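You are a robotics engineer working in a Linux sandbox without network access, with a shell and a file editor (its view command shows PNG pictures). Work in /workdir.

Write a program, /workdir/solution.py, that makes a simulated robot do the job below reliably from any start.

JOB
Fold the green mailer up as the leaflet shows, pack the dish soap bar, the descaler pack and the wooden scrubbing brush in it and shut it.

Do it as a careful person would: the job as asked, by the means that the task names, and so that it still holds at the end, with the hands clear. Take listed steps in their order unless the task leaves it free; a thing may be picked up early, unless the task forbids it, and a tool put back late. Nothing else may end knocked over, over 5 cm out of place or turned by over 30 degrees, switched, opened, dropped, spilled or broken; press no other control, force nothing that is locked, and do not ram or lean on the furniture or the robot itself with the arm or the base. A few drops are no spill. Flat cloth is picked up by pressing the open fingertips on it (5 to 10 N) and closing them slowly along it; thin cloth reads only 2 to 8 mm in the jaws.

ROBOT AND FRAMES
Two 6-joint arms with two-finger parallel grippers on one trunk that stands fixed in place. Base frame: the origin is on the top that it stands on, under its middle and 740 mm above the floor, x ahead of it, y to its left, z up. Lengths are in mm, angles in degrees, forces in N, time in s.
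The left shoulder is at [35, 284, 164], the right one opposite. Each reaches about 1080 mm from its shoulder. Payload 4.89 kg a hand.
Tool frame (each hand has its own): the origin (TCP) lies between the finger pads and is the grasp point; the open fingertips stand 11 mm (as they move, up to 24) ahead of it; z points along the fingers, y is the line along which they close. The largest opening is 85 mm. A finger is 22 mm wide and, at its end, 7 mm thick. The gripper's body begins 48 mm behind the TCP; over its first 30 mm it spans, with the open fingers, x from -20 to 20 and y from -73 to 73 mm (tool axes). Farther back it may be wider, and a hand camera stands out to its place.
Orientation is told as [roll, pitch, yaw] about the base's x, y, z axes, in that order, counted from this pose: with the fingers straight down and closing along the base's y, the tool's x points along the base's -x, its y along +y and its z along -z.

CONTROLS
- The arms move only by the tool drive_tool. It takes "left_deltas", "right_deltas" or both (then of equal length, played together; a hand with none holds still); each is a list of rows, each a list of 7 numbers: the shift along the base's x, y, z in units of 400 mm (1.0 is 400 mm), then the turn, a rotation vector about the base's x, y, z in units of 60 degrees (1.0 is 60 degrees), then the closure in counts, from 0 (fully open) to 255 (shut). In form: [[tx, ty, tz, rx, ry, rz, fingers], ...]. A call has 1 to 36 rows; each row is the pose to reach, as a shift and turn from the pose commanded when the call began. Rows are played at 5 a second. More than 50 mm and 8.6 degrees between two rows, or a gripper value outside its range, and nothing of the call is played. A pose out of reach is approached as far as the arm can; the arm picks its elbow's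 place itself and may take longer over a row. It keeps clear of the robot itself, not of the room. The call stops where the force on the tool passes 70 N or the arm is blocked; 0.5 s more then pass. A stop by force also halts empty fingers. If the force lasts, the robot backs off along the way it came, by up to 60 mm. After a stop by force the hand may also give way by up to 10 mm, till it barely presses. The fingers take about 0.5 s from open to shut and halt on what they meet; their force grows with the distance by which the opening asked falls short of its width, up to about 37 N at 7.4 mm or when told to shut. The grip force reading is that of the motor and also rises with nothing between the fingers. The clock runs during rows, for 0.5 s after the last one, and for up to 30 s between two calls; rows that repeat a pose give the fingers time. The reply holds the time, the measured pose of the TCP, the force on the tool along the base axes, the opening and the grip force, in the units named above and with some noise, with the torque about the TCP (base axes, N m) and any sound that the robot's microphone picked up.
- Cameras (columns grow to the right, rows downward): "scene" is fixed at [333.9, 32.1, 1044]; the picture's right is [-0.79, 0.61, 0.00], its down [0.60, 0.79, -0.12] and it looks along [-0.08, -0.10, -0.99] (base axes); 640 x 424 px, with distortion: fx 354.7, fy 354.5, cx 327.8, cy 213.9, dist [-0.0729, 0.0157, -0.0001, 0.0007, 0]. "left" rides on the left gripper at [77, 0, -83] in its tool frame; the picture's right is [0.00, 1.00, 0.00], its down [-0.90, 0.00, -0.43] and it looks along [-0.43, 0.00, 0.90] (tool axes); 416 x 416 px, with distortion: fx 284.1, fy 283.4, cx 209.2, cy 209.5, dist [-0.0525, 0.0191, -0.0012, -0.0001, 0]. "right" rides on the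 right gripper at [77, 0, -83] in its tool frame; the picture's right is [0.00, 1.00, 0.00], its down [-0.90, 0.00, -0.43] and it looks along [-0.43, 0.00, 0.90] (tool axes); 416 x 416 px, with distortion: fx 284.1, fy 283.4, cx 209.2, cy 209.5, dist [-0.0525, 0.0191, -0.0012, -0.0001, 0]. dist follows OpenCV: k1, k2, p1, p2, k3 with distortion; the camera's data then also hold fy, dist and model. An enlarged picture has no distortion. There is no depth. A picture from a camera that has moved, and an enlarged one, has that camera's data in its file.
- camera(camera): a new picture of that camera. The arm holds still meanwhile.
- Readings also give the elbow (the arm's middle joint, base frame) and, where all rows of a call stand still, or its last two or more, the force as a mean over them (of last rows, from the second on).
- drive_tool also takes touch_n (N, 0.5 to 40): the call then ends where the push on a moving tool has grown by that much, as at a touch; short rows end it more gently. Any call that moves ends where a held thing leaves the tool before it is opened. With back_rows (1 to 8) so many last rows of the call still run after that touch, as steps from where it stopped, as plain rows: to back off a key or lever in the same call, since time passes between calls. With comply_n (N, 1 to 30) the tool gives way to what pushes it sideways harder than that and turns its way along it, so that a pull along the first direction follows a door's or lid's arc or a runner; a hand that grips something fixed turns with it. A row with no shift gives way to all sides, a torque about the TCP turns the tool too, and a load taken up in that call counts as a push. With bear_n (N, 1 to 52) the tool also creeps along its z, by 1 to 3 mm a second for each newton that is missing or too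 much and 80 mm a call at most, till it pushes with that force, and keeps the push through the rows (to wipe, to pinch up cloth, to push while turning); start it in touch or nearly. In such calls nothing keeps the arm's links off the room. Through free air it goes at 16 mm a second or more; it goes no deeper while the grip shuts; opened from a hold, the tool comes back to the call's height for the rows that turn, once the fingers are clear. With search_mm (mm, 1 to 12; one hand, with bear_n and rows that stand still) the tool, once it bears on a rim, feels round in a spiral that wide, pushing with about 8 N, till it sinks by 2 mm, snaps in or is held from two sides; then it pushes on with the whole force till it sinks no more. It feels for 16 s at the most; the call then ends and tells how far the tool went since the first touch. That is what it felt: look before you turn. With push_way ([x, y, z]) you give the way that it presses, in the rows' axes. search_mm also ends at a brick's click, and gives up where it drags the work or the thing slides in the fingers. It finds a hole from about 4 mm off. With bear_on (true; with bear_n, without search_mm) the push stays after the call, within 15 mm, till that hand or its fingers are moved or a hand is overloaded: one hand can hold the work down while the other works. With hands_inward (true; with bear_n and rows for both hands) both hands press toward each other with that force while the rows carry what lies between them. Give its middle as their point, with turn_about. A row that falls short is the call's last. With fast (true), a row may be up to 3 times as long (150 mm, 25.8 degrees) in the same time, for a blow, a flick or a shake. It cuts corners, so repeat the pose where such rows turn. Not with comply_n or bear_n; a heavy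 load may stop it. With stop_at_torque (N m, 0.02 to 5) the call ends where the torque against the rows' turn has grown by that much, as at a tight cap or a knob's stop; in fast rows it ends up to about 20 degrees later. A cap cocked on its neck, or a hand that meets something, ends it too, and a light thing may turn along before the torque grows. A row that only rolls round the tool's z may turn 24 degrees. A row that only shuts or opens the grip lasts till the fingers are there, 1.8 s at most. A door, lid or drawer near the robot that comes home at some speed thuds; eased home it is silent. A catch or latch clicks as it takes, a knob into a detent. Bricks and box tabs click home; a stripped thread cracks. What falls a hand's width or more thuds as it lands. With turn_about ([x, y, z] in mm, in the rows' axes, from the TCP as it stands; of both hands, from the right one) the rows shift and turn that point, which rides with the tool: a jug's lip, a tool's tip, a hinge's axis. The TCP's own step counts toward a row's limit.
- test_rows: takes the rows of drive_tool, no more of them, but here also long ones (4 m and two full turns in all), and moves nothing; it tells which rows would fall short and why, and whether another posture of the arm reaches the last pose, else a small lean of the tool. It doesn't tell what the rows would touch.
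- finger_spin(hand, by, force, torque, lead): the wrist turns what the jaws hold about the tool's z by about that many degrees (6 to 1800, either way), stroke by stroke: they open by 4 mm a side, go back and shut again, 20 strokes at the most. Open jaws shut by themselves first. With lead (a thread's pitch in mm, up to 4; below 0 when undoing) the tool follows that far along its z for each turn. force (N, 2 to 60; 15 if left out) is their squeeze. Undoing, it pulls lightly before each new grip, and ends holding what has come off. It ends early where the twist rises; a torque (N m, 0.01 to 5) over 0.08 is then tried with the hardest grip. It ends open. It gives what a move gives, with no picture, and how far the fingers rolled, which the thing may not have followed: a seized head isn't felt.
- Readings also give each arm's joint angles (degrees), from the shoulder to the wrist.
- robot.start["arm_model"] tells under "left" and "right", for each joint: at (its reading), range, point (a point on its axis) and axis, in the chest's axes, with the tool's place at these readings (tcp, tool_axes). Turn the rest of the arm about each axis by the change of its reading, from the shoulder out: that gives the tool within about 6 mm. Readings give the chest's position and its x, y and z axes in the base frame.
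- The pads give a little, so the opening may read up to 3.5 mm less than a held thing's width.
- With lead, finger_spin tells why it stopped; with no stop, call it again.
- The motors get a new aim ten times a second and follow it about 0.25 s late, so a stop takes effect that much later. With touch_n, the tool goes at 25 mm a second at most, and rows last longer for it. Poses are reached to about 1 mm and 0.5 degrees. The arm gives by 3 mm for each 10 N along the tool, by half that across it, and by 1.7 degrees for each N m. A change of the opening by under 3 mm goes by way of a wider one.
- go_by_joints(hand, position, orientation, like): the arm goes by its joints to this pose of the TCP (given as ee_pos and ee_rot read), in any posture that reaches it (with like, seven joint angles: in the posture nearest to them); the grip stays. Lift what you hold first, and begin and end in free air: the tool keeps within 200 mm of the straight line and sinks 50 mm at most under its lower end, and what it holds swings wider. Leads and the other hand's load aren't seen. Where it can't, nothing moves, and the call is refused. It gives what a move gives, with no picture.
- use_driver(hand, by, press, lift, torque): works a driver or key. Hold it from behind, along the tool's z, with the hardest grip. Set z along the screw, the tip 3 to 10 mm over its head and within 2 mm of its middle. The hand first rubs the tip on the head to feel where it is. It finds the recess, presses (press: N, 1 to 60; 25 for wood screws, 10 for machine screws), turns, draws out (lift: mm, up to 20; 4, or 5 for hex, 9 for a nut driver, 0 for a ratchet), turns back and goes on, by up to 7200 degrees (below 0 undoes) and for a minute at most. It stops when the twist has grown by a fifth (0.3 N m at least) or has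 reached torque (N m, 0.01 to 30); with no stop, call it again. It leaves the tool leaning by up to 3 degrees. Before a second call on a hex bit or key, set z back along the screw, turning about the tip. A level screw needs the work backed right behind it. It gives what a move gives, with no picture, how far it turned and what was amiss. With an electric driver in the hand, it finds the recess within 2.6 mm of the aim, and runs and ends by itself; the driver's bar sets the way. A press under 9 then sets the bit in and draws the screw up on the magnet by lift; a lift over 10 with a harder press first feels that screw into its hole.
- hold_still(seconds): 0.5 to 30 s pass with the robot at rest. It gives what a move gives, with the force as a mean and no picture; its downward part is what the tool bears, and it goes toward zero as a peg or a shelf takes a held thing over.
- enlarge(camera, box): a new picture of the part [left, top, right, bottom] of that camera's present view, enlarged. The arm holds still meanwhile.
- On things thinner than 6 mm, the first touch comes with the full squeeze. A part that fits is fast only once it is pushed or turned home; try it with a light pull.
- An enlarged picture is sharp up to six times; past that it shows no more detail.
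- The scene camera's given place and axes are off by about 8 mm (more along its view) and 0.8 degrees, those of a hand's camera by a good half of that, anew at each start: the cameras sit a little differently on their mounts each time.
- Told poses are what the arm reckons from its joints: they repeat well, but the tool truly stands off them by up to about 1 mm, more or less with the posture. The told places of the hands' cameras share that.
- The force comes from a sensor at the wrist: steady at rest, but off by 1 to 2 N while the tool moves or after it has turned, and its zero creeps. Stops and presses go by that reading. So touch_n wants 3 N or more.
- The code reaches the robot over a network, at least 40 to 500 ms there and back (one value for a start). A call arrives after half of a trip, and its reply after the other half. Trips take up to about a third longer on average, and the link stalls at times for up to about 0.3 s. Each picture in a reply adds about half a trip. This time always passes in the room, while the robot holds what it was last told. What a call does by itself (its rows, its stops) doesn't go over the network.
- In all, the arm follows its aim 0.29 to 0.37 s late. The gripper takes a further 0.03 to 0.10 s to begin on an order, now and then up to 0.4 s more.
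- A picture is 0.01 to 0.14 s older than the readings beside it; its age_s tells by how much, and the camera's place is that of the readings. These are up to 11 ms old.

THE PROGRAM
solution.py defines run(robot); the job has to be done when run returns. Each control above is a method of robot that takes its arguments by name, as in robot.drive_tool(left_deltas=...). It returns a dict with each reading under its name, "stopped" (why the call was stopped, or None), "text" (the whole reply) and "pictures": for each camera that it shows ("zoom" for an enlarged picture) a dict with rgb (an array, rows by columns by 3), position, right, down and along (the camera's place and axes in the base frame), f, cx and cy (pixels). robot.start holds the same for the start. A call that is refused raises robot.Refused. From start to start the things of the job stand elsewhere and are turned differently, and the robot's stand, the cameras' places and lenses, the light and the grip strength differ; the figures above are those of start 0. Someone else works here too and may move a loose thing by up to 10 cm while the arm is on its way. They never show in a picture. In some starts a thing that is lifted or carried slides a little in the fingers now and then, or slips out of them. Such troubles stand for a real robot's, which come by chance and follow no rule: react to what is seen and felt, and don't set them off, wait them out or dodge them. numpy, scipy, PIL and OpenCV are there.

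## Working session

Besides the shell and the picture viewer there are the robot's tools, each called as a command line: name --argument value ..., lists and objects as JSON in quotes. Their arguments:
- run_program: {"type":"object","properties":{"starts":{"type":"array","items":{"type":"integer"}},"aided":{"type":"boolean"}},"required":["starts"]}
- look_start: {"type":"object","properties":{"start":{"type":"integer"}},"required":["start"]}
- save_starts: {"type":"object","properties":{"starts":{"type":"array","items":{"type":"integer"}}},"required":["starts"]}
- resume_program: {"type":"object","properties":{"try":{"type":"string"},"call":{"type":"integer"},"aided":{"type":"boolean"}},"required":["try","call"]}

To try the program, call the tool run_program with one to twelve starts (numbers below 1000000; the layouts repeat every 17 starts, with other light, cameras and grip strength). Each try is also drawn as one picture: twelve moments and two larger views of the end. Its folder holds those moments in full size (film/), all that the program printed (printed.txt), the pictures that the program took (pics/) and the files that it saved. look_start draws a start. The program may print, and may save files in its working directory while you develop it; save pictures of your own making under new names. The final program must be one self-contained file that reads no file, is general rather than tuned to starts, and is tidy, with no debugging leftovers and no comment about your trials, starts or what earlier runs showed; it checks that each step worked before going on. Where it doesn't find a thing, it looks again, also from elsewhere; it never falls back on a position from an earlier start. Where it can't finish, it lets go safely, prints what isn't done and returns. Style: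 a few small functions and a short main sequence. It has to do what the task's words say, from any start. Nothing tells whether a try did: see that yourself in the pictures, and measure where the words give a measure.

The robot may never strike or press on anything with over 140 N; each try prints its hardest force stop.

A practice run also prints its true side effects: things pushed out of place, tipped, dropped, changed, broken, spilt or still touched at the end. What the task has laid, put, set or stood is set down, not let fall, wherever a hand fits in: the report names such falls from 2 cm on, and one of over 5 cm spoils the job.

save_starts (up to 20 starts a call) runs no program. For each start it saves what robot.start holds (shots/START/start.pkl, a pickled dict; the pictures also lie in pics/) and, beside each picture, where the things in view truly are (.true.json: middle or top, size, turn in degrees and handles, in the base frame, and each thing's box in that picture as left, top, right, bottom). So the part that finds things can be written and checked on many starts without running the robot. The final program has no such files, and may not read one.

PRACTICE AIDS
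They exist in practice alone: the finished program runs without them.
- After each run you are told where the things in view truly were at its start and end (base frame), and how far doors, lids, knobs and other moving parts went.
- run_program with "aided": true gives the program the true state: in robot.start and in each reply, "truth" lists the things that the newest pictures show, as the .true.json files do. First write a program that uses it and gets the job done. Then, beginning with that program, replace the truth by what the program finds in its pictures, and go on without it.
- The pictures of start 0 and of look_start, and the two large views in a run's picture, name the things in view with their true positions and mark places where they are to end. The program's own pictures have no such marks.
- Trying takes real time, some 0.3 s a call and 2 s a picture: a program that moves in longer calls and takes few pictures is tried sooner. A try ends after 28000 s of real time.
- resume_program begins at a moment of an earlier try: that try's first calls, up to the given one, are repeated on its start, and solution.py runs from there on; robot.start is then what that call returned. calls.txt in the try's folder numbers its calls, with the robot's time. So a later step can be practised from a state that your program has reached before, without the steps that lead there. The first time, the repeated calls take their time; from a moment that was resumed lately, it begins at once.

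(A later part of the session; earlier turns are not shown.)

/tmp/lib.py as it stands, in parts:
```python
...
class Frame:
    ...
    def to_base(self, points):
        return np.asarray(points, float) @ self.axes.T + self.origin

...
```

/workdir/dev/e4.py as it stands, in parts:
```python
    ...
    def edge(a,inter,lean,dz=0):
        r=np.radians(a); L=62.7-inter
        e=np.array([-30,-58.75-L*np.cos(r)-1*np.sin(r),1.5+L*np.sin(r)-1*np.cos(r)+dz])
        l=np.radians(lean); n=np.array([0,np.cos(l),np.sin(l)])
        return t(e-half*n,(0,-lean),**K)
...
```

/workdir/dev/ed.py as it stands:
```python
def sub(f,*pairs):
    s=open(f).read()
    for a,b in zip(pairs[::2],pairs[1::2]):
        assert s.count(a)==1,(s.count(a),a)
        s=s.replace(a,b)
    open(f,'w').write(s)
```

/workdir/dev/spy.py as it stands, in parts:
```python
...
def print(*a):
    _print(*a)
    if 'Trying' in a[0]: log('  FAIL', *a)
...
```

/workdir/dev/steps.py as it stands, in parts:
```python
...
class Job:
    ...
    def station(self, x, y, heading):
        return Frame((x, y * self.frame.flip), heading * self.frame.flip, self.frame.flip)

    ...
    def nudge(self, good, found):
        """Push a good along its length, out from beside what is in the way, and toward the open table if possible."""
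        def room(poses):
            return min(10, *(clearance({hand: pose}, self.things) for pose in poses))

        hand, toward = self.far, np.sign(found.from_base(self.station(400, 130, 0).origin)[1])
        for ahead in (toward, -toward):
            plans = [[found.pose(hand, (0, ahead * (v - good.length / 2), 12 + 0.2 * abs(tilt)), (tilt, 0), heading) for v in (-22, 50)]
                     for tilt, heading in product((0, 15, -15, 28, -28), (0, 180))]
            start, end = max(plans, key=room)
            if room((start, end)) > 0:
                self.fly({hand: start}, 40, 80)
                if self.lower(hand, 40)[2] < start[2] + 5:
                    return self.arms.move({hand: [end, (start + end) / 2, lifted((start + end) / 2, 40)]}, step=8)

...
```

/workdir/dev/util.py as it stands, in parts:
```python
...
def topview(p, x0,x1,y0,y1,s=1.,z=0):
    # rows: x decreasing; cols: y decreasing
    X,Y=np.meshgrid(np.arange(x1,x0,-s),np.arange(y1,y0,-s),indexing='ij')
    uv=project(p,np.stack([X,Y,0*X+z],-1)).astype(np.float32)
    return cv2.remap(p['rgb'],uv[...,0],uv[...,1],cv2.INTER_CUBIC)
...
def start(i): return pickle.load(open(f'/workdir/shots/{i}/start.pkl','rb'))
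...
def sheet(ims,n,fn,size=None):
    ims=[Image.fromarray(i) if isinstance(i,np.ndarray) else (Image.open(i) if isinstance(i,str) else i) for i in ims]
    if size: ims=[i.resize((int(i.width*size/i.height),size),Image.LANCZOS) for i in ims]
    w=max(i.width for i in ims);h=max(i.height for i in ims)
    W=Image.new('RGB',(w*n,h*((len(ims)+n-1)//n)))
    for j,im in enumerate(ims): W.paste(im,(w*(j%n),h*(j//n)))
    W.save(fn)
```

```bash
cd /workdir/dev; cat core.py main.py; cat spy.py f1.py f8.py b.sh
```

```text
import re
from collections import namedtuple
from contextlib import suppress
from itertools import chain, product

import cv2
import numpy as np
from scipy.ndimage import map_coordinates
from scipy.optimize import least_squares
from scipy.spatial.distance import cdist
from scipy.spatial.transform import Rotation

HANDS = ("left", "right")
SHOULDER = {"left": np.array([60.0, 420.0, 164.0]), "right": np.array([60.0, -420.0, 164.0])}
SIDE = {"left": 1, "right": -1}
X, Y, Z = np.eye(3)
MAST = np.array([[0, 0, z, 22] for z in range(0, 900, 30)] + [[x, 0, z, 32] for x in (-50, -10, 30) for z in (30, 70)])


class Failed(Exception):
    """A step did not work."""


def check(condition, trouble):
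    if not condition:
        raise Failed(trouble)


def turn(axis, degrees):
    return Rotation.from_rotvec(np.radians(degrees) * np.asarray(axis, float)).as_matrix()


def way(degrees):
    return np.array([np.cos(np.radians(degrees)), np.sin(np.radians(degrees))])


def bearing(vector):
    return np.degrees(np.arctan2(vector[1], vector[0]))


def wrap(degrees, period=360):
    return (degrees + period / 2) % period - period / 2


# A hand's pose is [x, y, z, lean_x, lean_y, heading, gap]: the point between the fingertips, the
# degrees that the wrist leans toward x and y, the direction of the camera's side, and the opening.

def tool_frame(pose):
    """The TCP and the tool's axes for a pose."""
    axes = turn([-pose[4], pose[3], 0], 1) @ turn(Z, pose[5]) @ np.diag([1.0, -1, -1])
    tip_ahead = np.sqrt(57 ** 2 - (max(pose[6], 0) / 2 - 5.5) ** 2) - 32.6
    return pose[:3] - tip_ahead * axes[:, 2], axes


def arm_swing(hand, pose):
    """The direction in which the arm points for a pose."""
    tcp, axes = tool_frame(pose)
    reach = (tcp - 242 * axes[:, 2] - SHOULDER[hand])[:2]
    return bearing(reach) + SIDE[hand] * np.degrees(np.arcsin(134 / max(np.hypot(*reach), 134)))


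def unwound(hand, pose):
    """The same pose with its heading counted from the wrist's stop, so that no turn passes the stop."""
    pose = np.array(pose, float)
    stop = arm_swing(hand, pose)
    pose[5] = stop + (pose[5] - stop) % 360
    return pose


def arm_balls(hand, pose):
    """Balls [x, y, z, radius] that cover the arm's root, forearm and hand, and the room that its joints have left."""
    tcp, axes = tool_frame(pose)
    base, z = SHOULDER[hand], axes[:, 2]
    wrist = tcp - 242 * z
    swing = arm_swing(hand, pose)
    out, side = np.append(way(swing), 0), np.append(way(swing - 90 * SIDE[hand]), 0)
    link = np.cross(side, z) * SIDE[hand]
    link /= np.linalg.norm(link)
    span = wrist - 100 * link - 134 * side - base
    length = np.linalg.norm(span)
    rise = np.arctan2(span[2], span @ out) + np.arccos(np.clip((425 ** 2 + length ** 2 - 392 ** 2) / (850 * length), -1, 1))
    elbow = base + 425 * (out * np.cos(rise) + Z * np.sin(rise))

    def rod(a, b, radius, count=6):
        return np.c_[np.linspace(a, b, count), np.full(count, radius)]

    def tool(x, y, behind):
        return tcp + axes @ [x, y, -behind]

    root = [rod(base - 110 * Z, base + 20 * Z, 72), rod(base + 38 * side, base + 158 * side, 72),
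            rod(base + 138 * side, elbow + 138 * side, 52, 10)]
    fingers = [rod(tool(0, s * (pose[6] / 2 + 15), 28), tool(0, s * y, behind), 13, 4)
               for s in (-1, 1) for y, behind in ((pose[6] / 2, -12), (58, 70))]
    end = [rod(base + span - 13 * side, wrist - 100 * link, 45), rod(wrist - 100 * link, wrist + 10 * link, 42),
           rod(wrist - 20 * z, tool(0, 0, 95), 40), rod(tool(-38, 0, 100), tool(80, 0, 98), 22), *fingers]
    roll = 175 - np.degrees(np.arccos(np.clip(-link @ axes[:, 0], -1, 1)))
    room = min(3 * roll, length - 150, 810 - length, np.hypot(*(wrist - base)[:2]) - 137)
    return np.vstack(root), rod(elbow, base + span, 40, 10), np.vstack(end), room


def clearance(poses, things=MAST):
    """Roughly the least room in mm between the arms, their own roots and the things (as balls) at these poses."""
    def apart(a, b):
        return (cdist(a[:, :3], b[:, :3]) - a[:, 3:] - b[:, 3]).min()

    rooms, arms = [], []
    for hand, pose in poses.items():
        root, forearm, end, room = arm_balls(hand, pose)
        rooms += [room, apart(root, end) - 10, apart(np.vstack([forearm, end]), things)]
        arms.append(np.vstack([root, forearm + [0, 0, 0, 18], end]))
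    return min(rooms + [apart(*arms)] if len(arms) == 2 else rooms)


def detour(starts, ends, things):
    """A list of poses for both hands, from the starts to the ends, that keeps clear of the robot and the things."""
    def stops(hand):
        plain = [(starts[hand] + ends[hand]) / 2, starts[hand], ends[hand]]
        places = [(x, SIDE[hand] * y) for x, y in ((200, 120), (290, 170), (370, 260), (430, 370), (300, 0), (420, 80))]
        return plain + [np.r_[place, plain[0][2] + 20, 0, 0, plain[0][5:]] for place in places] if hand in moving else plain[:1]

    def length(a, b):
        return [np.linalg.norm((b[hand] - a[hand]) * [1, 1, 1, 5, 5, 2, 0]) for hand in HANDS]

    def free(a, b):
        shares = np.linspace(0, 1, int(max(length(a, b)) / 25) + 2)
        return all(clearance({hand: a[hand] + s * (b[hand] - a[hand]) for hand in HANDS}, things) >= room
                   for s in dice.permutation(shares))

    def near(poses):
        return {hand: pose + (hand in moving) * dice.uniform([-99, -99, 0, -25, -25, -30, 0], [99, 99, 60, 25, 25, 30, 0])
                for hand, pose in poses.items()}

    moving, dice = [hand for hand in HANDS if not np.array_equal(starts[hand], ends[hand])], np.random.default_rng(0)
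    vias = [dict(zip(HANDS, pair)) for pair in product(*map(stops, HANDS))]
    vias.sort(key=lambda via: np.linalg.norm(length(starts, via)) + np.linalg.norm(length(via, ends)))
    for room in (20, 8, 0):
        room, trees = min(room, clearance(starts, things) - 3, clearance(ends, things) - 3), ([[starts]], [[ends]])
        for via in chain(vias, (near(tree[dice.integers(len(tree))][-1]) for tree in trees * 150)):
            links = [next((path + [via] for path in tree[:1] + tree[1:][-6:] if free(path[-1], via)), None) for tree in trees]
            if all(links):
                return links[0] + links[1][-2::-1]
            for tree, link in zip(trees, links):
                tree += [link] if link else []
    raise Failed("the hands have no clear way to their places")


class Arms:
    """Moves both hands through lists of poses and keeps the latest readings."""

    def __init__(self, robot):
        self.robot, self.reading = robot, robot.start
        self.pose, self.aim, self.clicks = {}, {}, 0
        for hand in HANDS:
            self.adopt(hand, min(85.0, self.gap(hand)))

    def gap(self, hand):
        return self.reading[hand + "_finger_gap"]

    def force(self, hand):
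        return np.array(self.reading[hand + "_contact_force"], float)

    def measured(self, hand):
        axes = Rotation.from_euler("xyz", self.reading[hand + "_ee_rot"], degrees=True).as_matrix()
        return np.array(self.reading[hand + "_ee_pos"], float), axes @ np.diag([-1.0, 1, -1])

    def adopt(self, hand, gap):
        """Take the measured pose as the commanded one."""
        tcp, axes = self.aim[hand] = self.measured(hand)
        up = -axes[:, 2]
        lean = way(bearing(up)) * np.degrees(np.arccos(np.clip(up[2], -1, 1)))
        heading = bearing(turn([lean[1], -lean[0], 0], 1) @ axes[:, 0])
        pose = np.array([0, 0, 0, *lean, heading, gap])
        pose[:3] = tcp - tool_frame(pose)[0]
        self.pose[hand] = unwound(hand, pose)

    def spread(self, paths, step):
        """Cut the paths into rows; the hands pass their n-th poses together."""
        rows = {hand: [self.pose[hand]] for hand in paths}
        for i in range(max(map(len, paths.values()))):
            legs = {hand: path[min(i, len(path) - 1)] - rows[hand][-1] for hand, path in paths.items()}
            for leg in legs.values():
                leg[5] = wrap(leg[5])
            count = max(max(np.linalg.norm(leg[:3]) / step, np.linalg.norm(leg[3:6]) / 7.0) for leg in legs.values())
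            count = max(1, int(np.ceil(count - 1e-6)))
            for hand, leg in legs.items():
                rows[hand] += [rows[hand][-1] + leg * (k + 1) / count for k in range(count)]
        return {hand: poses[1:] for hand, poses in rows.items()}

    def row(self, hand, pose):
        (tcp, axes), (tcp0, axes0) = tool_frame(pose), self.aim[hand]
        spin = np.degrees(Rotation.from_matrix(axes @ axes0.T).as_rotvec())
        return [float(x) for x in (*(tcp - tcp0) / 400, *spin / 60, np.clip(255 - 3 * pose[6], 0, 255))]

    def move(self, paths, step=40, **touch):
        """Follow the paths ({hand: [pose, ...]}) at `step` mm a row, to their ends or to a touch that is asked for."""
        rows, meant = self.spread(paths, step), dict(self.pose)
        for _ in range(12):
            part = {hand: poses[:36] for hand, poses in rows.items()}
            deltas = {hand + "_deltas": [self.row(hand, p) for p in poses] for hand, poses in part.items()}
            self.reading = self.robot.drive_tool(**deltas, **touch)
            self.clicks += self.reading["text"].count("click")
            stop = self.reading["stopped"] or ""
            short = [hand for hand in part if f"{hand} hand out of reach" in self.reading["text"]]
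            for hand, poses in part.items():
                self.pose[hand], self.aim[hand] = poses[-1], tool_frame(poses[-1])
            for hand in HANDS if stop else short:
                self.adopt(hand, self.pose[hand][6])
            parted = re.search(r"row (\d+).*left the tool", stop)
            if stop and touch:
                return
            if short or stop and not parted:
                break
            rows = {hand: poses[int(parted[1]) - 1 if parted else 36:] for hand, poses in rows.items()}
            if parted:  # Card that slides off a finger ends the call and relaxes both hands.
                rows = self.spread({hand: rows.get(hand, [meant[hand]]) for hand in HANDS}, step)
            elif not any(rows.values()):
                return
        raise Failed("a hand was held up on its way")

    def wait(self, seconds):
        self.reading = self.robot.hold_still(seconds=seconds)

    def picture(self, camera):
        return self.robot.camera(camera=camera)["pictures"][camera]


class Frame:
    """A place on the table with axes u and v; `flip` (1 or -1) tells on which side of v the u axis lies."""

    def __init__(self, origin, v_heading, flip):
        self.origin, self.v_heading, self.flip = np.array([*origin[:2], 0.0]), v_heading, flip
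        self.axes = np.array([[*way(v_heading - 90 * flip), 0], [*way(v_heading), 0], Z]).T

    def to_base(self, points):
        return np.asarray(points, float) @ self.axes.T + self.origin

    def from_base(self, points):
        return (np.asarray(points, float) - self.origin) @ self.axes

    def toward(self, goal):
        """Frames on the way from this one to the goal."""
        spin = wrap(goal.v_heading - self.v_heading)
        return [Frame(self.origin + s * (goal.origin - self.origin), self.v_heading + s * spin, self.flip)
                for s in np.linspace(0, 1, int(abs(spin) / 5) + 2)]

    def pose(self, hand, tip, lean=(0, 0), heading=0, gap=0):
        flat = self.axes[:2, :2]
        return unwound(hand, [*self.to_base(tip), *flat @ lean, bearing(flat @ way(heading)), gap])

    def let_go(self):
        """Set down what is carried, open the fingers and draw both hands back."""
        arms = self.arms
        for hand in HANDS:
            with suppress(Failed):
                carrying = arms.gap(hand) > max(20, arms.pose[hand][6] + 6)
                pose = self.lower(hand, arms.pose[hand][2]) if carrying else arms.pose[hand]
                pose = with_gap(pose, min(85, arms.gap(hand) + (6 if carrying else 20)))
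                arms.move({hand: [pose] * 3 + [lifted(pose, 30)]}, step=10)
        self.fly({hand: self.rest(hand) for hand in HANDS})


def plan(job):
    return [("find the mailer", job.find_blank), ("bring it within reach", job.bring),
            ("fold up the front wall", job.front_wall), ("fold up the back wall", job.back_wall),
            ("turn in the far ears", job.ears, 1), ("turn in the near ears", job.ears, -1),
            ("roll in the near side wall", job.side_wall, -1), ("roll in the far side wall", job.side_wall, 1),
            ("fold the near wing", job.wing, -1), ("fold the far wing", job.wing, 1),
            *((f"pack the {good.name}", job.pack, good) for good in GOODS),
            ("fold the tuck flap", job.crease_tuck), ("shut the lid", job.shut)]


def run(robot):
    job = Job(robot)
    steps = plan(job)
    try:
        while steps:
            _, step, *details = steps[0]
            step(*details)
            steps.pop(0)
        print("The mailer is folded, packed and shut.")
    except (Failed, robot.Refused) as trouble:
        print(f"Stopped: {trouble}. Not done: {', '.join(step[0] for step in steps)}.")
    with suppress(Failed, robot.Refused):
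        job.let_go()

# ---------------------------------------------------------------- dev only
np.set_printoptions(suppress=True, precision=1, linewidth=200)
_log = open('log.txt', 'w')
def log(*a):
    _log.write(' '.join(map(str, a)) + '\n'); _log.flush()
_print = print
def print(*a):
    _print(*a)
    if 'Trying' in a[0]: log('  FAIL', *a)
class Spy:
    def __init__(s, robot):
        s._r = robot; s.start = robot.start; s.Refused = robot.Refused; s.n = 0; s.T = {}; s.arms = None; s.F = None; s.tag = ''; s.last = {}
        s.note(robot.start)
    def note(s, r):
        o = []
        for t in sorted(r.get('truth') or [], key=lambda t: t['name']):
            n = t['name']; s.T[n.replace('green mailer ', '')] = t
            if n in ('green mailer', 'dish soap bar', 'descaler pack', 'wooden scrubbing brush', 'bread board', 'mailer leaflet'):
                v = np.r_[t['centre'], t['yaw'], t.get('tilt', 0)]
                if abs(v - s.last.get(n, 0)).max() > 1.2:
                    s.last[n] = v; c = t['centre'] if n[0] in 'gbm' or not s.F or abs(s.F.from_base(t['centre'])[:2]).max() > 100 else s.F.from_base(t['centre'])
                    o.append(f"{n.split()[-1]}{[int(round(x)) for x in c]},{t['yaw']:.0f},{v[4]:.0f}".replace(' ', ''))
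            elif 'now' in t and abs(t['now'] - s.last.get(n, 0)) > 2: s.last[n] = t['now']; o.append(''.join(w[0] for w in n.split()[2:]).upper() + f"{t['now']:.0f}")
        return ' '.join(o)
    def state(s, *states):
        if type(s._r).__name__ == 'Mock': s._r.states, s._r.J = states, s.J
    def frame(s, flip):
        t = s.T['green mailer']; s.F = Frame(t['centre'], t['yaw'] + 90, flip); return s.F
    def __getattr__(s, name):
        def call(**kw):
            import sys
            r = getattr(s._r, name)(**kw); s.n += 1; st = s.note(r); o = []
            f = sys._getframe(1); names = []
            while f and f.f_code.co_name != 'run':
                if f.f_code.co_name not in ('move', 'wait', 'picture', 'fly_alone', 'logged', 'persist', 'dev'): names.append(f.f_code.co_name)
                f = f.f_back
            M = s.F.axes if s.F else np.eye(3)
            if 'left_ee_pos' in r and s.arms:
                for h in HANDS:
                    e = ''
                    if h + '_deltas' in kw:
                        e = f"e{M.T @ (np.array(r[h + '_ee_pos']) - s.arms.aim[h][0] - 400 * np.array(kw[h + '_deltas'][-1][:3]))} g{r[h + '_finger_gap']} "
                    o.append(f"{h[0].upper()} {e}F{M.T @ r[h + '_contact_force']}")
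            ex = [l for l in r['text'].split('\n') if not l.startswith(('left_', 'right_', 'time', 'chest', 'stops so far', 'head pan', 'hardest press', 'left joints allow', 'right joints allow'))] if name in ('drive_tool', 'hold_still') else ''
            log(' '.join(f"#{s.n} t{r.get('time', 0):.0f} {'<'.join(names[:2])} {s.tag} {kw.get('camera', '')} {' '.join(o)} | {st} {ex or ''}".split()))
            return r
        return call
def variant(robot):
    return int(np.argmin(abs(np.array([427.8,462.7,448.3,453.4,444.1,453.9])-robot.start['pictures']['scene']['f'])))

S0=dict(FW=86,BW=80,L=4,TF=3); S1=dict(S0,RBE=88,RFE=88); S2=dict(S1,LBE=88,LFE=88); S3=dict(S2,BW=86,LOW=90,LWT=90,LIW=90); S4=dict(S3,ROW=90,RWT=90,RIW=90); S5=dict(S4,LLW=97); S6=dict(S5,RLW=97)
STATES=[[],[],[],[],[S0],[S1],[S2],[S3],[S4],[S5],[S6],[S6],[S6],[S6],[]]
def dev(robot, first=0, last=99, at=None, tries=True, fix=None):
    global View, fit, check, spot
    mock = type(robot).__name__ == 'Mock'
    robot = Spy(robot); J = robot.J = Job(robot); A = robot.arms = J.arms
    T = robot.T.get('green mailer')
    if first:
        flip = 1 if T['centre'][1] < 0 else -1; J.far, J.near = HANDS[::flip]; J.frame = Frame(T['centre'], T['yaw'] + 90, flip); robot.F = J.frame
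        J.brought = first > 1; J.height = 250 if first > 3 else 110; J.walls = set([-1, 1][:max(0, first - 6)])
        if first > 1: J.creased = {FRONT_WALL if flip > 0 else TUCK_FLAP}
        if at and mock: J.frame = J.station(*at)
        if fix is not None: J.mounts[J.far][:] = fix
    if mock:
        class View:
            picture = mount = None
            def __init__(s, *a): pass
            def search(s, sides, H, flip, *a): return 1, Frame(T['centre'], T['yaw'] + 90, flip) if len(H) > 80 else J.frame
            def wood(s): return 0
            def at(s, p): return np.zeros(1)
        fit = lambda v, o, f, **k: f
        check = lambda *a: None
        import util
        spot = lambda g, *a: Frame(robot.T[g.name]['centre'], robot.T[g.name]['yaw'], 1)
        def lower(h, d): A.move({h: [np.r_[A.pose[h][:2], 9, A.pose[h][3:]]]}); return A.pose[h]
        J.lower = lower; J.holds = lambda *a: True
    else:
        fit0, search0 = fit, View.search
        def search(s, *a, **k):
            r = search0(s, *a, **k); robot.score = r[0]; return r
        View.search = search
        def fit(views, outline, frame, **k):
            f = fit0(views, outline, frame, **k); w = outline[:, 0, 0].max()
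            name = next((g.name for g in GOODS if abs(g.width / 2 - w) < .1), 'green mailer'); t = robot.T.get(name)
            if name[0] == 'g': robot.F = f
            e = f"err {f.from_base(t['centre'])[:2]} {wrap(f.v_heading - t['yaw'], 90):.1f}" if t else ''
            log(f"  SEE {name.split()[-1]} {robot.score:.3f} {f.origin[:2]} {f.v_heading:.1f} {e} {np.round(views[0].mount, 2).tolist() if k else ''}".replace('.', ','))
            return f
    for i, (name, step, *d) in list(enumerate(plan(J)))[first:last + 1]:
        robot.state(*STATES[i]); log(f'== {i} {name} @{robot.n}')
        def logged(*d):
            try: step(*d)
            except Failed as e: log('  FAIL', e); raise
        try: logged(*d)
        except Failed as e: print('not done:', name, e); return
    J.let_go(); A.picture('scene'); T = robot.T
    if not T: return log('== end')
    pass; F = Frame(T['green mailer']['centre'], T['green mailer']['yaw'] + 90, J.frame.flip)
    log('== end', *(np.int32(F.from_base(T[g.name]['centre'])) for g in GOODS), *(T.get(n, {}).get('now') for n in ('lid', 'tuck flap', 'left lid wing', 'right lid wing')))
def run(robot): dev(robot)
def run(robot):
    real = Job.__init__
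    def init(s, r): real(s, r); s.packed = [np.array([g.u, 3, 0]) for g in GOODS[:FIRST - 10]]
    Job.__init__ = init
    dev(robot, FIRST, LAST, fix=FIX)
#!/bin/bash
cd /workdir/dev; e=$1; shift; cat core.py sight.py steps.py main.py spy.py $e.py > ../solution.py; python mock.py "$@"
```

```bash
cd /workdir/dev; cat sight.py; sed -n 286,330p steps.py; cat ed.py; cat /workdir/pk.sh; ls /workdir /workdir/shots | head -80
```

```text
# The mailer in its own frame: u along the front wall, v from the floor's middle toward the lid.
CARD, HALF_V, WALL, LID, TUCK = 3.0, 58.75, 62.7, 114.5, 57.0
HALF_BLANK = [(12, -121.5), (95, -121.5), (125, -118), (149.5, -104), (149.5, -62), (168, -56), (229, -53), (229, 53), (168, 56),
              (149.5, 62), (149.5, 104), (125, 118), (110, 135), (125, 151), (141, 173), (141, 210), (87.5, 229), (82.5, 236),
              (82.5, 273), (77, 287), (62, 293), (0, 293)]
GREEN = (-1, 1, 0)
FINGERS_ROW = 0.63


def lay_out(corners, z, side=1):
    """Points and outward normals along an anticlockwise line of corners, mirrored for side -1."""
    edges = []
    for a, b in zip(np.array(corners[:-1], float), corners[1:]):
        length = np.linalg.norm(b - a)
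        for point in np.linspace(a, b, int(length / 6) + 2)[1:-1]:
            edges.append([[*point, z], [(b - a)[1] / length, (a - b)[0] / length, 0]])
    return np.array(edges) * [side, 1, 1]


class View:
    """A picture, reduced to how much each pixel has of one tint (weights of log red, green and blue)."""

    def __init__(self, picture, tint, mount=None):
        self.picture, self.mount = picture, np.zeros(6) if mount is None else mount
        self.logs = np.log(cv2.GaussianBlur(np.float32(picture["rgb"]), (0, 0), 0.7) + 6)
        if mount is not None:
            self.logs = self.logs[:int(FINGERS_ROW * len(self.logs))]
        self.image = self.logs @ np.float32(tint)

    def wood(self):
        """The tint of the wooden table."""
        brown = (np.diff(self.logs) < -0.1).all(axis=2)
        return np.median(self.image[brown] if brown.any() else self.image)

    def pixels(self, points, mount):
        """Where base points show, given the error of the camera's mount (three shifts and three turns)."""
        pic = self.picture
        seen = ((points - pic["position"]) @ np.transpose([pic["right"], pic["down"], pic["along"]]) - mount[:3]) @ turn(mount[3:], 1)
        x, y = np.moveaxis(np.clip(seen[..., :2] / np.maximum(seen[..., 2:], 1), -1.3, 1.3), -1, 0)
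        k1, k2, p1, p2, k3 = pic.get("dist", np.zeros(5))
        r = x * x + y * y
        scale = 1 + k1 * r + k2 * r ** 2 + k3 * r ** 3 + 2 * (p1 * y + p2 * x)
        return np.stack([pic.get("fy", pic["f"]) * (y * scale + p1 * r) + pic["cy"], pic["f"] * (x * scale + p2 * r) + pic["cx"]])

    def at(self, points):
        """The tint at base points; NaN where they are out of sight."""
        return map_coordinates(self.image, self.pixels(points, self.mount), order=1, cval=np.nan)

    def search(self, sides, headings, flip, cell, limits=(0, 0.15), allowed=None):
        """The frame in which the weakest of these outlines has most tint inside and least outside, and that contrast."""
        grid = np.insert(np.moveaxis(np.mgrid[-300:650:cell, -600:600:cell], 0, -1), 2, sides[0][0, 0, 2], axis=2)
        plan = np.float32(np.clip(np.nan_to_num(self.at(grid), nan=-9), *limits))
        half, best = int(max(abs(side).max() for side in sides) * 1.42 / cell) + 4, (-np.inf, None)
        free = np.uint8(allowed(grid)) if allowed else None
        for heading in headings:
            axes, scores = Frame((0, 0), heading, flip).axes, []
            for side in sides:
                kernel = np.zeros((2 * half + 1,) * 2, np.float32)
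                for out in (-2, -1, 1, 2):
                    cells = np.rint((side[:, 0] / cell + out * side[:, 1]) @ axes.T).astype(int) + half
                    np.add.at(kernel, (cells[:, 0], cells[:, 1]), -np.sign(out) / 2 / len(side))
                scores.append(cv2.filter2D(plan, -1, kernel, borderType=cv2.BORDER_REPLICATE))
            _, score, _, (column, row) = cv2.minMaxLoc(np.min(scores, axis=0), free)
            if score > best[0]:
                best = score, Frame(grid[row, column], heading, flip)
        return best

    def edges(self, frame, outline, span):
        """Which points of the outline show an edge nearby, its pixels, and the mm outward that a pixel stands for."""
        lines = frame.to_base(outline[:, :1] + np.linspace(-span, span, 21)[:, None] * outline[:, 1:])
        tint = self.at(lines)
        inside, outside = tint[:, :3].mean(1, keepdims=True), tint[:, -3:].mean(1, keepdims=True)
        contrast = np.nan_to_num(inside - outside + 0 * tint.sum(1, keepdims=True))
        clear = contrast[:, 0] > max(0.03, 0.4 * np.percentile(contrast, 80))
        share = np.clip((tint - outside)[clear] / contrast[clear] * 2 - 0.5, 0, 1).mean(1)
        first, last = (self.pixels(lines[clear, i], self.mount) for i in (0, -1))
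        return outline[clear, 0], first + share * (last - first), 2 * span * (last - first) / ((last - first) ** 2).sum(0)


def fit(views, outline, frame, calibrate=False):
    """Refine a frame on the edges in the views; `calibrate` also corrects their camera's mount, in place."""
    def moved(x):
        return Frame(frame.origin[:2] + x[:2], frame.v_heading + x[2], frame.flip)

    def misfit(x):
        errors = [((view.pixels(moved(x).to_base(points), mount + calibrate * x[3:]) - pixels) * outward).sum(0)
                  for view, (points, pixels, outward) in zip(views, found)]
        return np.concatenate([*errors, x[:3] / 50, (calibrate * mount + x[3:]) / [2, 2, 2, 0.2, 0.2, 0.2]])

    mount = views[0].mount
    for span in (14, 8, 5) if calibrate else (8, 5):
        found = [view.edges(frame, outline, span) for view in views]
        x = least_squares(misfit, np.zeros(9), loss="soft_l1").x
        frame = moved(x)
        mount += calibrate * x[3:]
    return frame
        self.fly(self.alone(hand, with_gap(path[0], 50)))
        self.arms.move({hand: path[:1] * 3})
        check(self.pinches_card(hand), "the front wall does not stand")
        self.arms.move({hand: path + path[-1:] + [with_gap(path[-1], 30)] * 2}, step=15)
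        self.frame = frames[-1]
        self.look()

    # Ears and side walls

    def hands(self, side):
        """The hand on this side of the mailer and the other one."""
        return (self.far, self.near)[::side]

    def side_pose(self, side, u, v, z, lean=(0, 0), heading=-90, gap=0):
        """A pose of the hand on this side, given as for the side where u is positive."""
        return self.frame.pose(self.hands(side)[0], (side * u, v, z), (side * lean[0], lean[1]), 90 + side * (heading - 90), gap)

    @retried
    def ears(self, side):
        arms, (hand, holder) = self.arms, self.hands(side)
        self.slide(FAR_EARS_AT if side > 0 else SIDES_AT)
        back = [self.side_pose(side, u, v, z, lean * way(toward), max(toward, -53)) for u, v, z, lean, toward in (
            (154, 92, 17, 26, 0), (145, 80, 17, 27, 0), (142, 45, 17, 27, -10), (128, 28, 17, 24, -40), (103, 20, 17, 20, -65),
            (80, 20, 16, 20, -65), (64, 27, 13, 20, -65), (61, 36, 11, 20, -65))]
        front = [self.side_pose(side, u, v, z, lean * way(toward)) for u, v, z, lean, toward in (
            (135, -90, 13, 6, -90), (135, -50, 12, 18, -70), (122, -28, 11, 18, -40), (92, -20, 23, 15, -10),
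            (66, -25, 17, 10, 0), (57, -34, 13, 8, 10))]
        self.hold_down(holder, self.pressing(holder, (-50 * side - 5, -3), 90 + 90 * side, 15, 15 * side - 10), {hand: back[0]})
        arms.move({hand: back[1:]}, step=12)
        arms.move({hand: back[:3:-1] + [self.side_pose(side, 125, 15, 17, 20 * way(-65), -53)]}, step=15)
        self.fly({hand: front[0]}, 10)
        arms.move({hand: front}, step=12)
        arms.move({hand: [self.side_pose(side, u, v, z, (8, -8)) for u, v, z in ((57, -20, 13), (60, 5, 20), (70, 10, 75))]}, step=12)
        check(self.gone([(135 * side, v, 55) for v in range(-85, -60, 3)]), "an ear still sticks out")

    def jaws(self, side, u, z, gap, lean=0):
        """The pose astride a side flap with the outer finger's toe at (u, z), leaning outward."""
        cos, sin = way(lean)
        return self.side_pose(side, u - gap / 2 * cos, 0, z + gap / 2 * sin, (lean, -10), gap=gap)

    def hold_side(self, side, others):
        """Pinch this side's wall down by the floor or, while there is no wall, its back ear."""
        arms, hand = self.arms, self.hands(side)[0]
        if side in self.walls:
            self.fly({hand: self.jaws(side, 113, 8, 36), **others})
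def sub(f,*pairs):
    s=open(f).read()
    for a,b in zip(pairs[::2],pairs[1::2]):
        assert s.count(a)==1,(s.count(a),a)
        s=s.replace(a,b)
    open(f,'w').write(s)
#!/bin/bash
/workdir/lg.sh "$1" "${2:-1,\$}" 260 | sed -E 's/ [LR] (e\[[^]]*\] )?(g[0-9]+ )?F\[[^]]*\] \|/ |/; s/\["stopped.*//; s/ F\[[^]]*\]//' | grep -v -E '(let_go|view|left|right)[^|]*\| *$' | cut -c1-130
/workdir:
dev
dev_bak031
dev_bak035
dev_bak042
dev_bak044
jumps.py
last.sh
lg.sh
pics
pk.sh
roll.py
runs
shots
solution.py
start0
sum.py

/workdir/shots:
0
1
10
101
11
12
13
14
15
16
2
3
33
4
5
50
6
67
7
8
84
9
```

```bash
cd /workdir; python - <<'E'
import json,glob,numpy as np
for n in range(17):
    f=glob.glob(f'shots/{n}/pics/*scene*.true.json')[0]
    T=json.load(open(f))
    T=T if isinstance(T,list) else T.get('things',T)
    o=[]
    for t in T:
        if t['name'] in('green mailer','dish soap bar','descaler pack','wooden scrubbing brush','bread board','mailer leaflet'):
            o.append(f"{t['name'].split()[-1]}({t['centre'][0]:.0f},{t['centre'][1]:.0f},{t['yaw']:.0f})")
        elif not t['name'].startswith('green'): o.append(t['name'])
    print(n,' '.join(sorted(o)))
E
cat dev/util.py
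```

```text
0 bar(246,117,-16) board(269,185,-19) brush(269,185,-22) mailer(260,-187,123) pack(293,253,-21)
1 bar(213,258,-134) brush(262,206,-140) mailer(309,-147,57) pack(312,153,-139)
2 bar(136,-255,-64) brush(202,-227,-70) leaflet(511,52,-107) mailer(18,212,-70) pack(269,-199,-69)
3 bar(118,185,-49) board(174,230,-52) brush(174,230,-55) mailer(292,-204,115) pack(231,274,-54)
4 bar(207,333,-165) brush(222,262,-171) mailer(96,-198,57) pack(237,191,-170)
5 bar(277,278,177) board(270,206,174) brush(270,206,171) mailer(240,-248,99) pack(263,135,172)
6 bar(348,272,87) brush(277,280,81) mailer(179,-128,124) pack(205,287,82)
7 bar(312,215,50) brush(260,264,44) mailer(278,-245,114) pack(207,314,45)
8 bar(282,239,142) brush(235,185,136) mailer(274,-239,70) pack(188,131,137)
9 bar(208,160,-53) brush(268,200,-59) mailer(177,-123,128) pack(328,240,-58)
10 bar(136,128,-13) brush(156,198,-19) mailer(276,-243,88) pack(175,267,-18)
11 bar(262,300,171) brush(247,230,165) mailer(180,-98,111) pack(232,159,166)
12 bar(268,202,59) board(209,243,56) brush(209,243,53) mailer(218,-169,56) pack(149,283,54)
13 bar(154,226,-62) brush(219,257,-68) mailer(231,-191,62) pack(284,288,-67)
14 bar(224,119,-76) board(295,132,-79) brush(295,132,-82) mailer(279,-209,55) pack(366,145,-81)
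15 bar(98,-180,-133) brush(148,-233,-139) leaflet(551,-4,-87) mailer(146,243,-110) pack(197,-285,-138)
16 bar(120,227,-86) brush(192,227,-92) mailer(273,-128,81) pack(264,228,-91)
import numpy as np, cv2, json, pickle
from PIL import Image
def project(p, P):
    P=np.asarray(P,float)-np.asarray(p['position'])
    z=P@np.asarray(p['along']); x=P@np.asarray(p['right'])/z; y=P@np.asarray(p['down'])/z
    if p.get('dist') is not None:
        k1,k2,p1,p2,k3=p['dist']; r=x*x+y*y; g=1+k1*r+k2*r*r+k3*r**3
        x,y=x*g+2*p1*x*y+p2*(r+2*x*x), y*g+p1*(r+2*y*y)+2*p2*x*y
    return np.stack([p['f']*x+p['cx'], p.get('fy',p['f'])*y+p['cy']],-1)
def topview(p, x0,x1,y0,y1,s=1.,z=0):
    # rows: x decreasing; cols: y decreasing
    X,Y=np.meshgrid(np.arange(x1,x0,-s),np.arange(y1,y0,-s),indexing='ij')
    uv=project(p,np.stack([X,Y,0*X+z],-1)).astype(np.float32)
    return cv2.remap(p['rgb'],uv[...,0],uv[...,1],cv2.INTER_CUBIC)
def loadpic(f):
    p=json.load(open(f[:-4]+'.json')); p['rgb']=np.array(Image.open(f).convert('RGB'))
    for k in ['position','right','down','along']: p[k]=np.array(p[k])
    return p
def start(i): return pickle.load(open(f'/workdir/shots/{i}/start.pkl','rb'))
def truth(i):
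    T={}
    for c in ['scene','left','right']:
        for t in json.load(open(f'/workdir/shots/{i}/pics/000_{c}.true.json'))['things']: T[t['name']]=t
    return T
def sheet(ims,n,fn,size=None):
    ims=[Image.fromarray(i) if isinstance(i,np.ndarray) else (Image.open(i) if isinstance(i,str) else i) for i in ims]
    if size: ims=[i.resize((int(i.width*size/i.height),size),Image.LANCZOS) for i in ims]
    w=max(i.width for i in ims);h=max(i.height for i in ims)
    W=Image.new('RGB',(w*n,h*((len(ims)+n-1)//n)))
    for j,im in enumerate(ims): W.paste(im,(w*(j%n),h*(j//n)))
    W.save(fn)
```

```bash
cd /workdir/dev; python - <<'E'
from util import *
ims=[]
for n in range(17):
    p=start(n)['pictures']['scene']
    im=topview(p,-200,700,-600,600,3.).copy()
    for x in (0,100,200,300,400,500): cv2.line(im,(0,int((700-x)/3)),(12,int((700-x)/3)),(255,0,0),2); cv2.putText(im,str(x),(14,int((700-x)/3)+4),0,.35,(255,0,0))
    cv2.putText(im,str(n),(180,20),0,.7,(255,0,0),2)
    ims.append(im)
sheet(ims,4,'/tmp/a.png')
E
```

```text
(no output)
```

View /tmp/a.png

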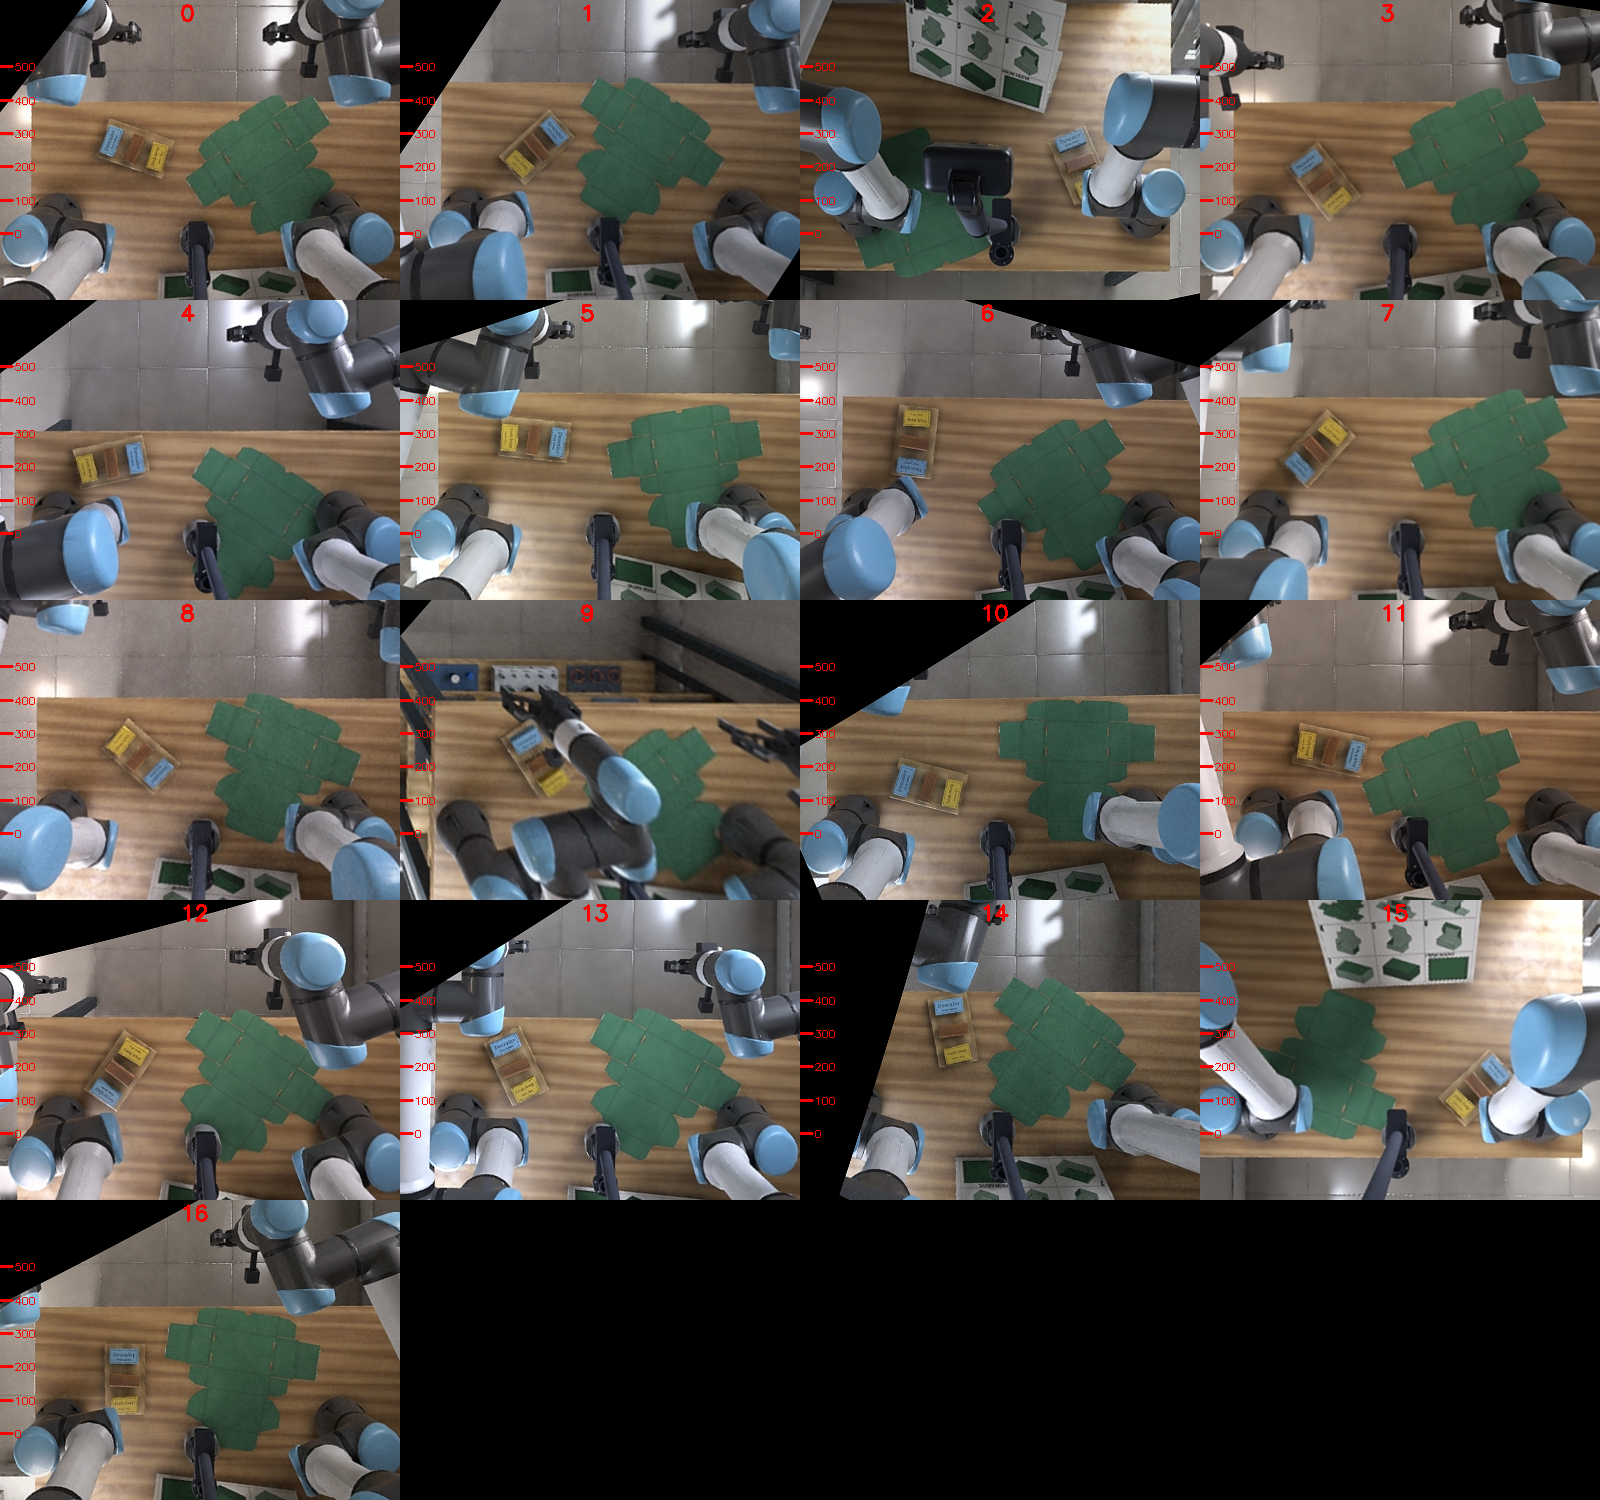

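```bash
cd /workdir/dev; python - <<'E'
from ed import sub
sub('steps.py',
'''"""Push a good along its length, out from beside what is in the way, and toward the open table if possible."""''',
'''"""Push a good along its length, out from beside what is in the way, but not out toward the table's edge."""''',
'self.station(400, 130, 0).origin)[1])','self.station(200, 130, 0).origin)[1])',
'if room((start, end)) > 0:','if room((start, end)) > 0 and found.to_base((0, 60 * ahead, 0))[0] < max(265, found.origin[0] + 15):')
E
cat t12.py; cat mock.py | head -80
```

```text
import sys; sys.argv=sys.argv[:1]
import mock,util,numpy as np
S=mock.S; np.set_printoptions(suppress=True,precision=0,linewidth=200)
d0=S['detour']; on=[0]
def d(s,e,t):
    r=d0(s,e,t); f=sys._getframe(2).f_code.co_name
    if f in('put','pick'):
        h=[h for h in s if not np.array_equal(s[h],e[h])][0]; P=np.array([p[h] for p in r])
        if len(P)>3 or np.hypot(*P[:,3:5].T).max()>20: print(f,*[p[:6] for p in P])
    return r
S['detour']=d
for i in (4,2,10,15,16,3,12,13):
    st=util.start(i); st['truth']=list(util.truth(i).values()); m=mock.Mock(st); print('layout',i)
    try: S['dev'](m,10,12,S['LID_AT'])
    except KeyError as e: print(e)
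import sys,os,pickle,numpy as np
from scipy.spatial.transform import Rotation as Rot
sys.path.insert(0,'/workdir/dev'); import kin,util,geo
os.chdir('/tmp'); S={}; exec(compile(open('/workdir/solution.py').read(),'sol','exec'),S)
D=np.diag([-1.,1,-1])
class Mock:
    Refused=RuntimeError
    def __init__(s,st):
        s.start=st; s.t=0; s.worst={}; s.hits={}; s.states=[]; s.J=None
        s.P={h:(np.array(st[h+'_ee_pos']),Rot.from_euler('xyz',st[h+'_ee_rot'],degrees=True).as_matrix()@D,85) for h in ('left','right')}; s.q={}
    def read(s):
        r={'stopped':None,'text':'','time':s.t,'pictures':{c:None for c in('scene','left','right','zoom')}}
        for h,(p,R,g) in s.P.items():
            z=(p+(np.sqrt(57**2-(g/2-5.5)**2)-32.6)*R[:,2])[2]-11*abs(R[2,0])
            if s.states and 'LIW' in s.states[0] and 85<abs(s.J.frame.from_base(p)[0])<120 and abs(s.J.frame.from_base(p)[1])<60: z-=60
            r.update({h+'_ee_pos':p,h+'_ee_rot':Rot.from_matrix(R@D).as_euler('xyz',degrees=True),h+'_finger_gap':g,h+'_grasp_force':0,h+'_ft_torque':np.zeros(3),h+'_contact_force':np.array([0,0,2.7*max(0,3-z)])})
        return r
    def pose(s,h):
        p,R,g=s.P[h]; up=-R[:,2]; lean=S['way'](S['bearing'](up))*np.degrees(np.arccos(np.clip(up[2],-1,1)))
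        q=np.array([0,0,0,*lean,S['bearing'](S['turn']([lean[1],-lean[0],0],1)@R[:,0]),g]); q[:3]=p-S['tool_frame'](q)[0]; return q
    def drive_tool(s,**kw):
        f=sys._getframe(2); names=[]
        while f and f.f_code.co_name!='<module>':
            if f.f_code.co_name not in('move','call','fly_alone','logged','persist','dev','run'): names.append(f'{f.f_code.co_name}:{f.f_lineno}')
            f=f.f_back
        tag='<'.join(names[:3]); H=[h for h in s.P if h+'_deltas' in kw]; P0=dict(s.P); n=len(kw[H[0]+'_deltas']); s.t+=n*.2+.8
        for i in range(n):
            for h in H:
                r=np.array(kw[h+'_deltas'][i]); p=P0[h][0]+400*r[:3]; R=Rot.from_rotvec(np.radians(60*r[3:6])).as_matrix()@P0[h][1]
                if np.linalg.norm(p-s.P[h][0])>50 or np.degrees(Rot.from_matrix(R@s.P[h][1].T).magnitude())>8.6: s.note(tag,-99,'STEP')
                s.P[h]=(p,R,85-r[6]/3); a=kin.ik(h,p,R)
                if a is None: s.note(tag,-99,h+' noik'); continue
                q=a[0]; m=np.minimum(q-kin.LO,kin.HI-q); s.note(tag,m.min()+10,f'{h} joint{m.argmin()} {q[m.argmin()]:.0f}')
                if h in s.q and abs(q-s.q[h]).max()>30: s.note(tag,-98,f'{h} jump{abs(q-s.q[h]).argmax()}')
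                s.q[h]=q
            B={h:S['arm_balls'](h,s.pose(h)) for h in s.P}
            ap=lambda a,b:(S['cdist'](a[:,:3],b[:,:3])-a[:,3:]-b[:,3]).min()
            for h in H: s.note(tag,ap(B[h][0],B[h][2])-10,h+' self'); s.note(tag,ap(np.vstack(B[h][1:3]),S['MAST']),h+' mast')
            for h in H:
                for A in s.states:
                    o=geo.touch(s.J.frame,*s.P[h],A); T,bn=geo.box(A)
                    for nm,b in (('root',B[h][0]),('fore',B[h][1]),('wrist',B[h][2][:12])):
                        d,j=T.query(s.J.frame.from_base(b[:,:3])); d=d-b[:,3]
                        if d.min()<6: o[nm+'/'+bn[j[d.argmin()]]]=d.min()
                    for k,d in o.items():
                        e=s.hits.setdefault(tag,{}); e[h[0]+':'+k]=min(e.get(h[0]+':'+k,9),int(d))
            s.note(tag,ap(*[np.vstack(B[h][:3]) for h in B]),'arms')
        return s.read()
    def note(s,tag,v,why):
        if v<s.worst.get(tag,(8,))[0]: s.worst[tag]=(round(v),why)
    def hold_still(s,seconds): s.t+=seconds; return s.read()
    def camera(s,**k): return s.read()
    enlarge=camera
_fr=S['Spy'].frame
S['Spy'].frame=lambda s,flip: s.__dict__['J'].frame if 'J' in s.__dict__ else _fr(s,flip)
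if __name__=='__main__':
  for i in sys.argv[1:]:
    if i.isdigit():
        st=util.start(int(i)); st['truth']=list(util.truth(int(i)).values())
    else: st=pickle.load(open('/workdir/'+i,'rb'))
    m=Mock(st); S['run'](m); print(i,f't={m.t:.0f}',m.worst)
    for k,v in m.hits.items():
        v={a:b for a,b in v.items() if any(w in k for w in('fly','pack','let_go')) or not any(w in a for w in('pad/','heel/','knuckle/','link/'))}
        if v: print('  ',k,' '.join(f'{a}{b}' for a,b in v.items()))
```

```bash
cd /workdir/dev; cat core.py sight.py steps.py main.py spy.py f1.py > ../solution.py; sed -e 's/if len(P)>3 or .*/if f=="put": print("   maxx",round(P[:,0].max()),"n",len(P),"maxz",round(P[:,2].max()),end="")/' -e 's/for i in (4,2,10,15,16,3,12,13)/for i in range(17)/' -e "s/print('layout',i)/print('\\\\nlayout',i,end='')/" -e 's/except KeyError as e: print(e)/except KeyError as e: pass/' t12.py > t13.py; python t13.py
```

```text
layout 0   maxx 281 n 3 maxz 64   maxx 300 n 3 maxz 64   maxx 281 n 3 maxz 64
layout 1   maxx 281 n 3 maxz 86   maxx 307 n 3 maxz 64   maxx 281 n 3 maxz 64
layout 2   maxx 281 n 3 maxz 86   maxx 281 n 3 maxz 64   maxx 281 n 3 maxz 64
layout 3   maxx 281 n 3 maxz 64   maxx 281 n 3 maxz 64   maxx 281 n 3 maxz 64
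layout 4   maxx 281 n 3 maxz 86   maxx 281 n 3 maxz 64   maxx 281 n 3 maxz 64
layout 5   maxx 284 n 3 maxz 64   maxx 281 n 3 maxz 64   maxx 281 n 3 maxz 64
layout 6   maxx 348 n 3 maxz 64   maxx 281 n 3 maxz 86   maxx 281 n 3 maxz 64
layout 7   maxx 317 n 3 maxz 64   maxx 281 n 3 maxz 75   maxx 281 n 3 maxz 64
layout 8   maxx 288 n 3 maxz 64   maxx 281 n 3 maxz 64   maxx 281 n 3 maxz 64
layout 9   maxx 281 n 3 maxz 64   maxx 332 n 3 maxz 64   maxx 281 n 3 maxz 64
layout 10   maxx 281 n 3 maxz 64   maxx 281 n 3 maxz 75   maxx 281 n 3 maxz 64
layout 11   maxx 281 n 3 maxz 64   maxx 281 n 3 maxz 64   maxx 281 n 3 maxz 64
layout 12   maxx 281 n 3 maxz 64   maxx 281 n 3 maxz 86   maxx 281 n 3 maxz 86
layout 13   maxx 281 n 3 maxz 64   maxx 287 n 3 maxz 64   maxx 281 n 3 maxz 64
layout 14   maxx 420 n 3 maxz 84   maxx 367 n 3 maxz 64   maxx 296 n 3 maxz 64
layout 15   maxx 281 n 3 maxz 64   maxx 281 n 3 maxz 75   maxx 281 n 3 maxz 64
layout 16   maxx 281 n 3 maxz 75   maxx 281 n 3 maxz 64   maxx 281 n 3 maxz 64
```

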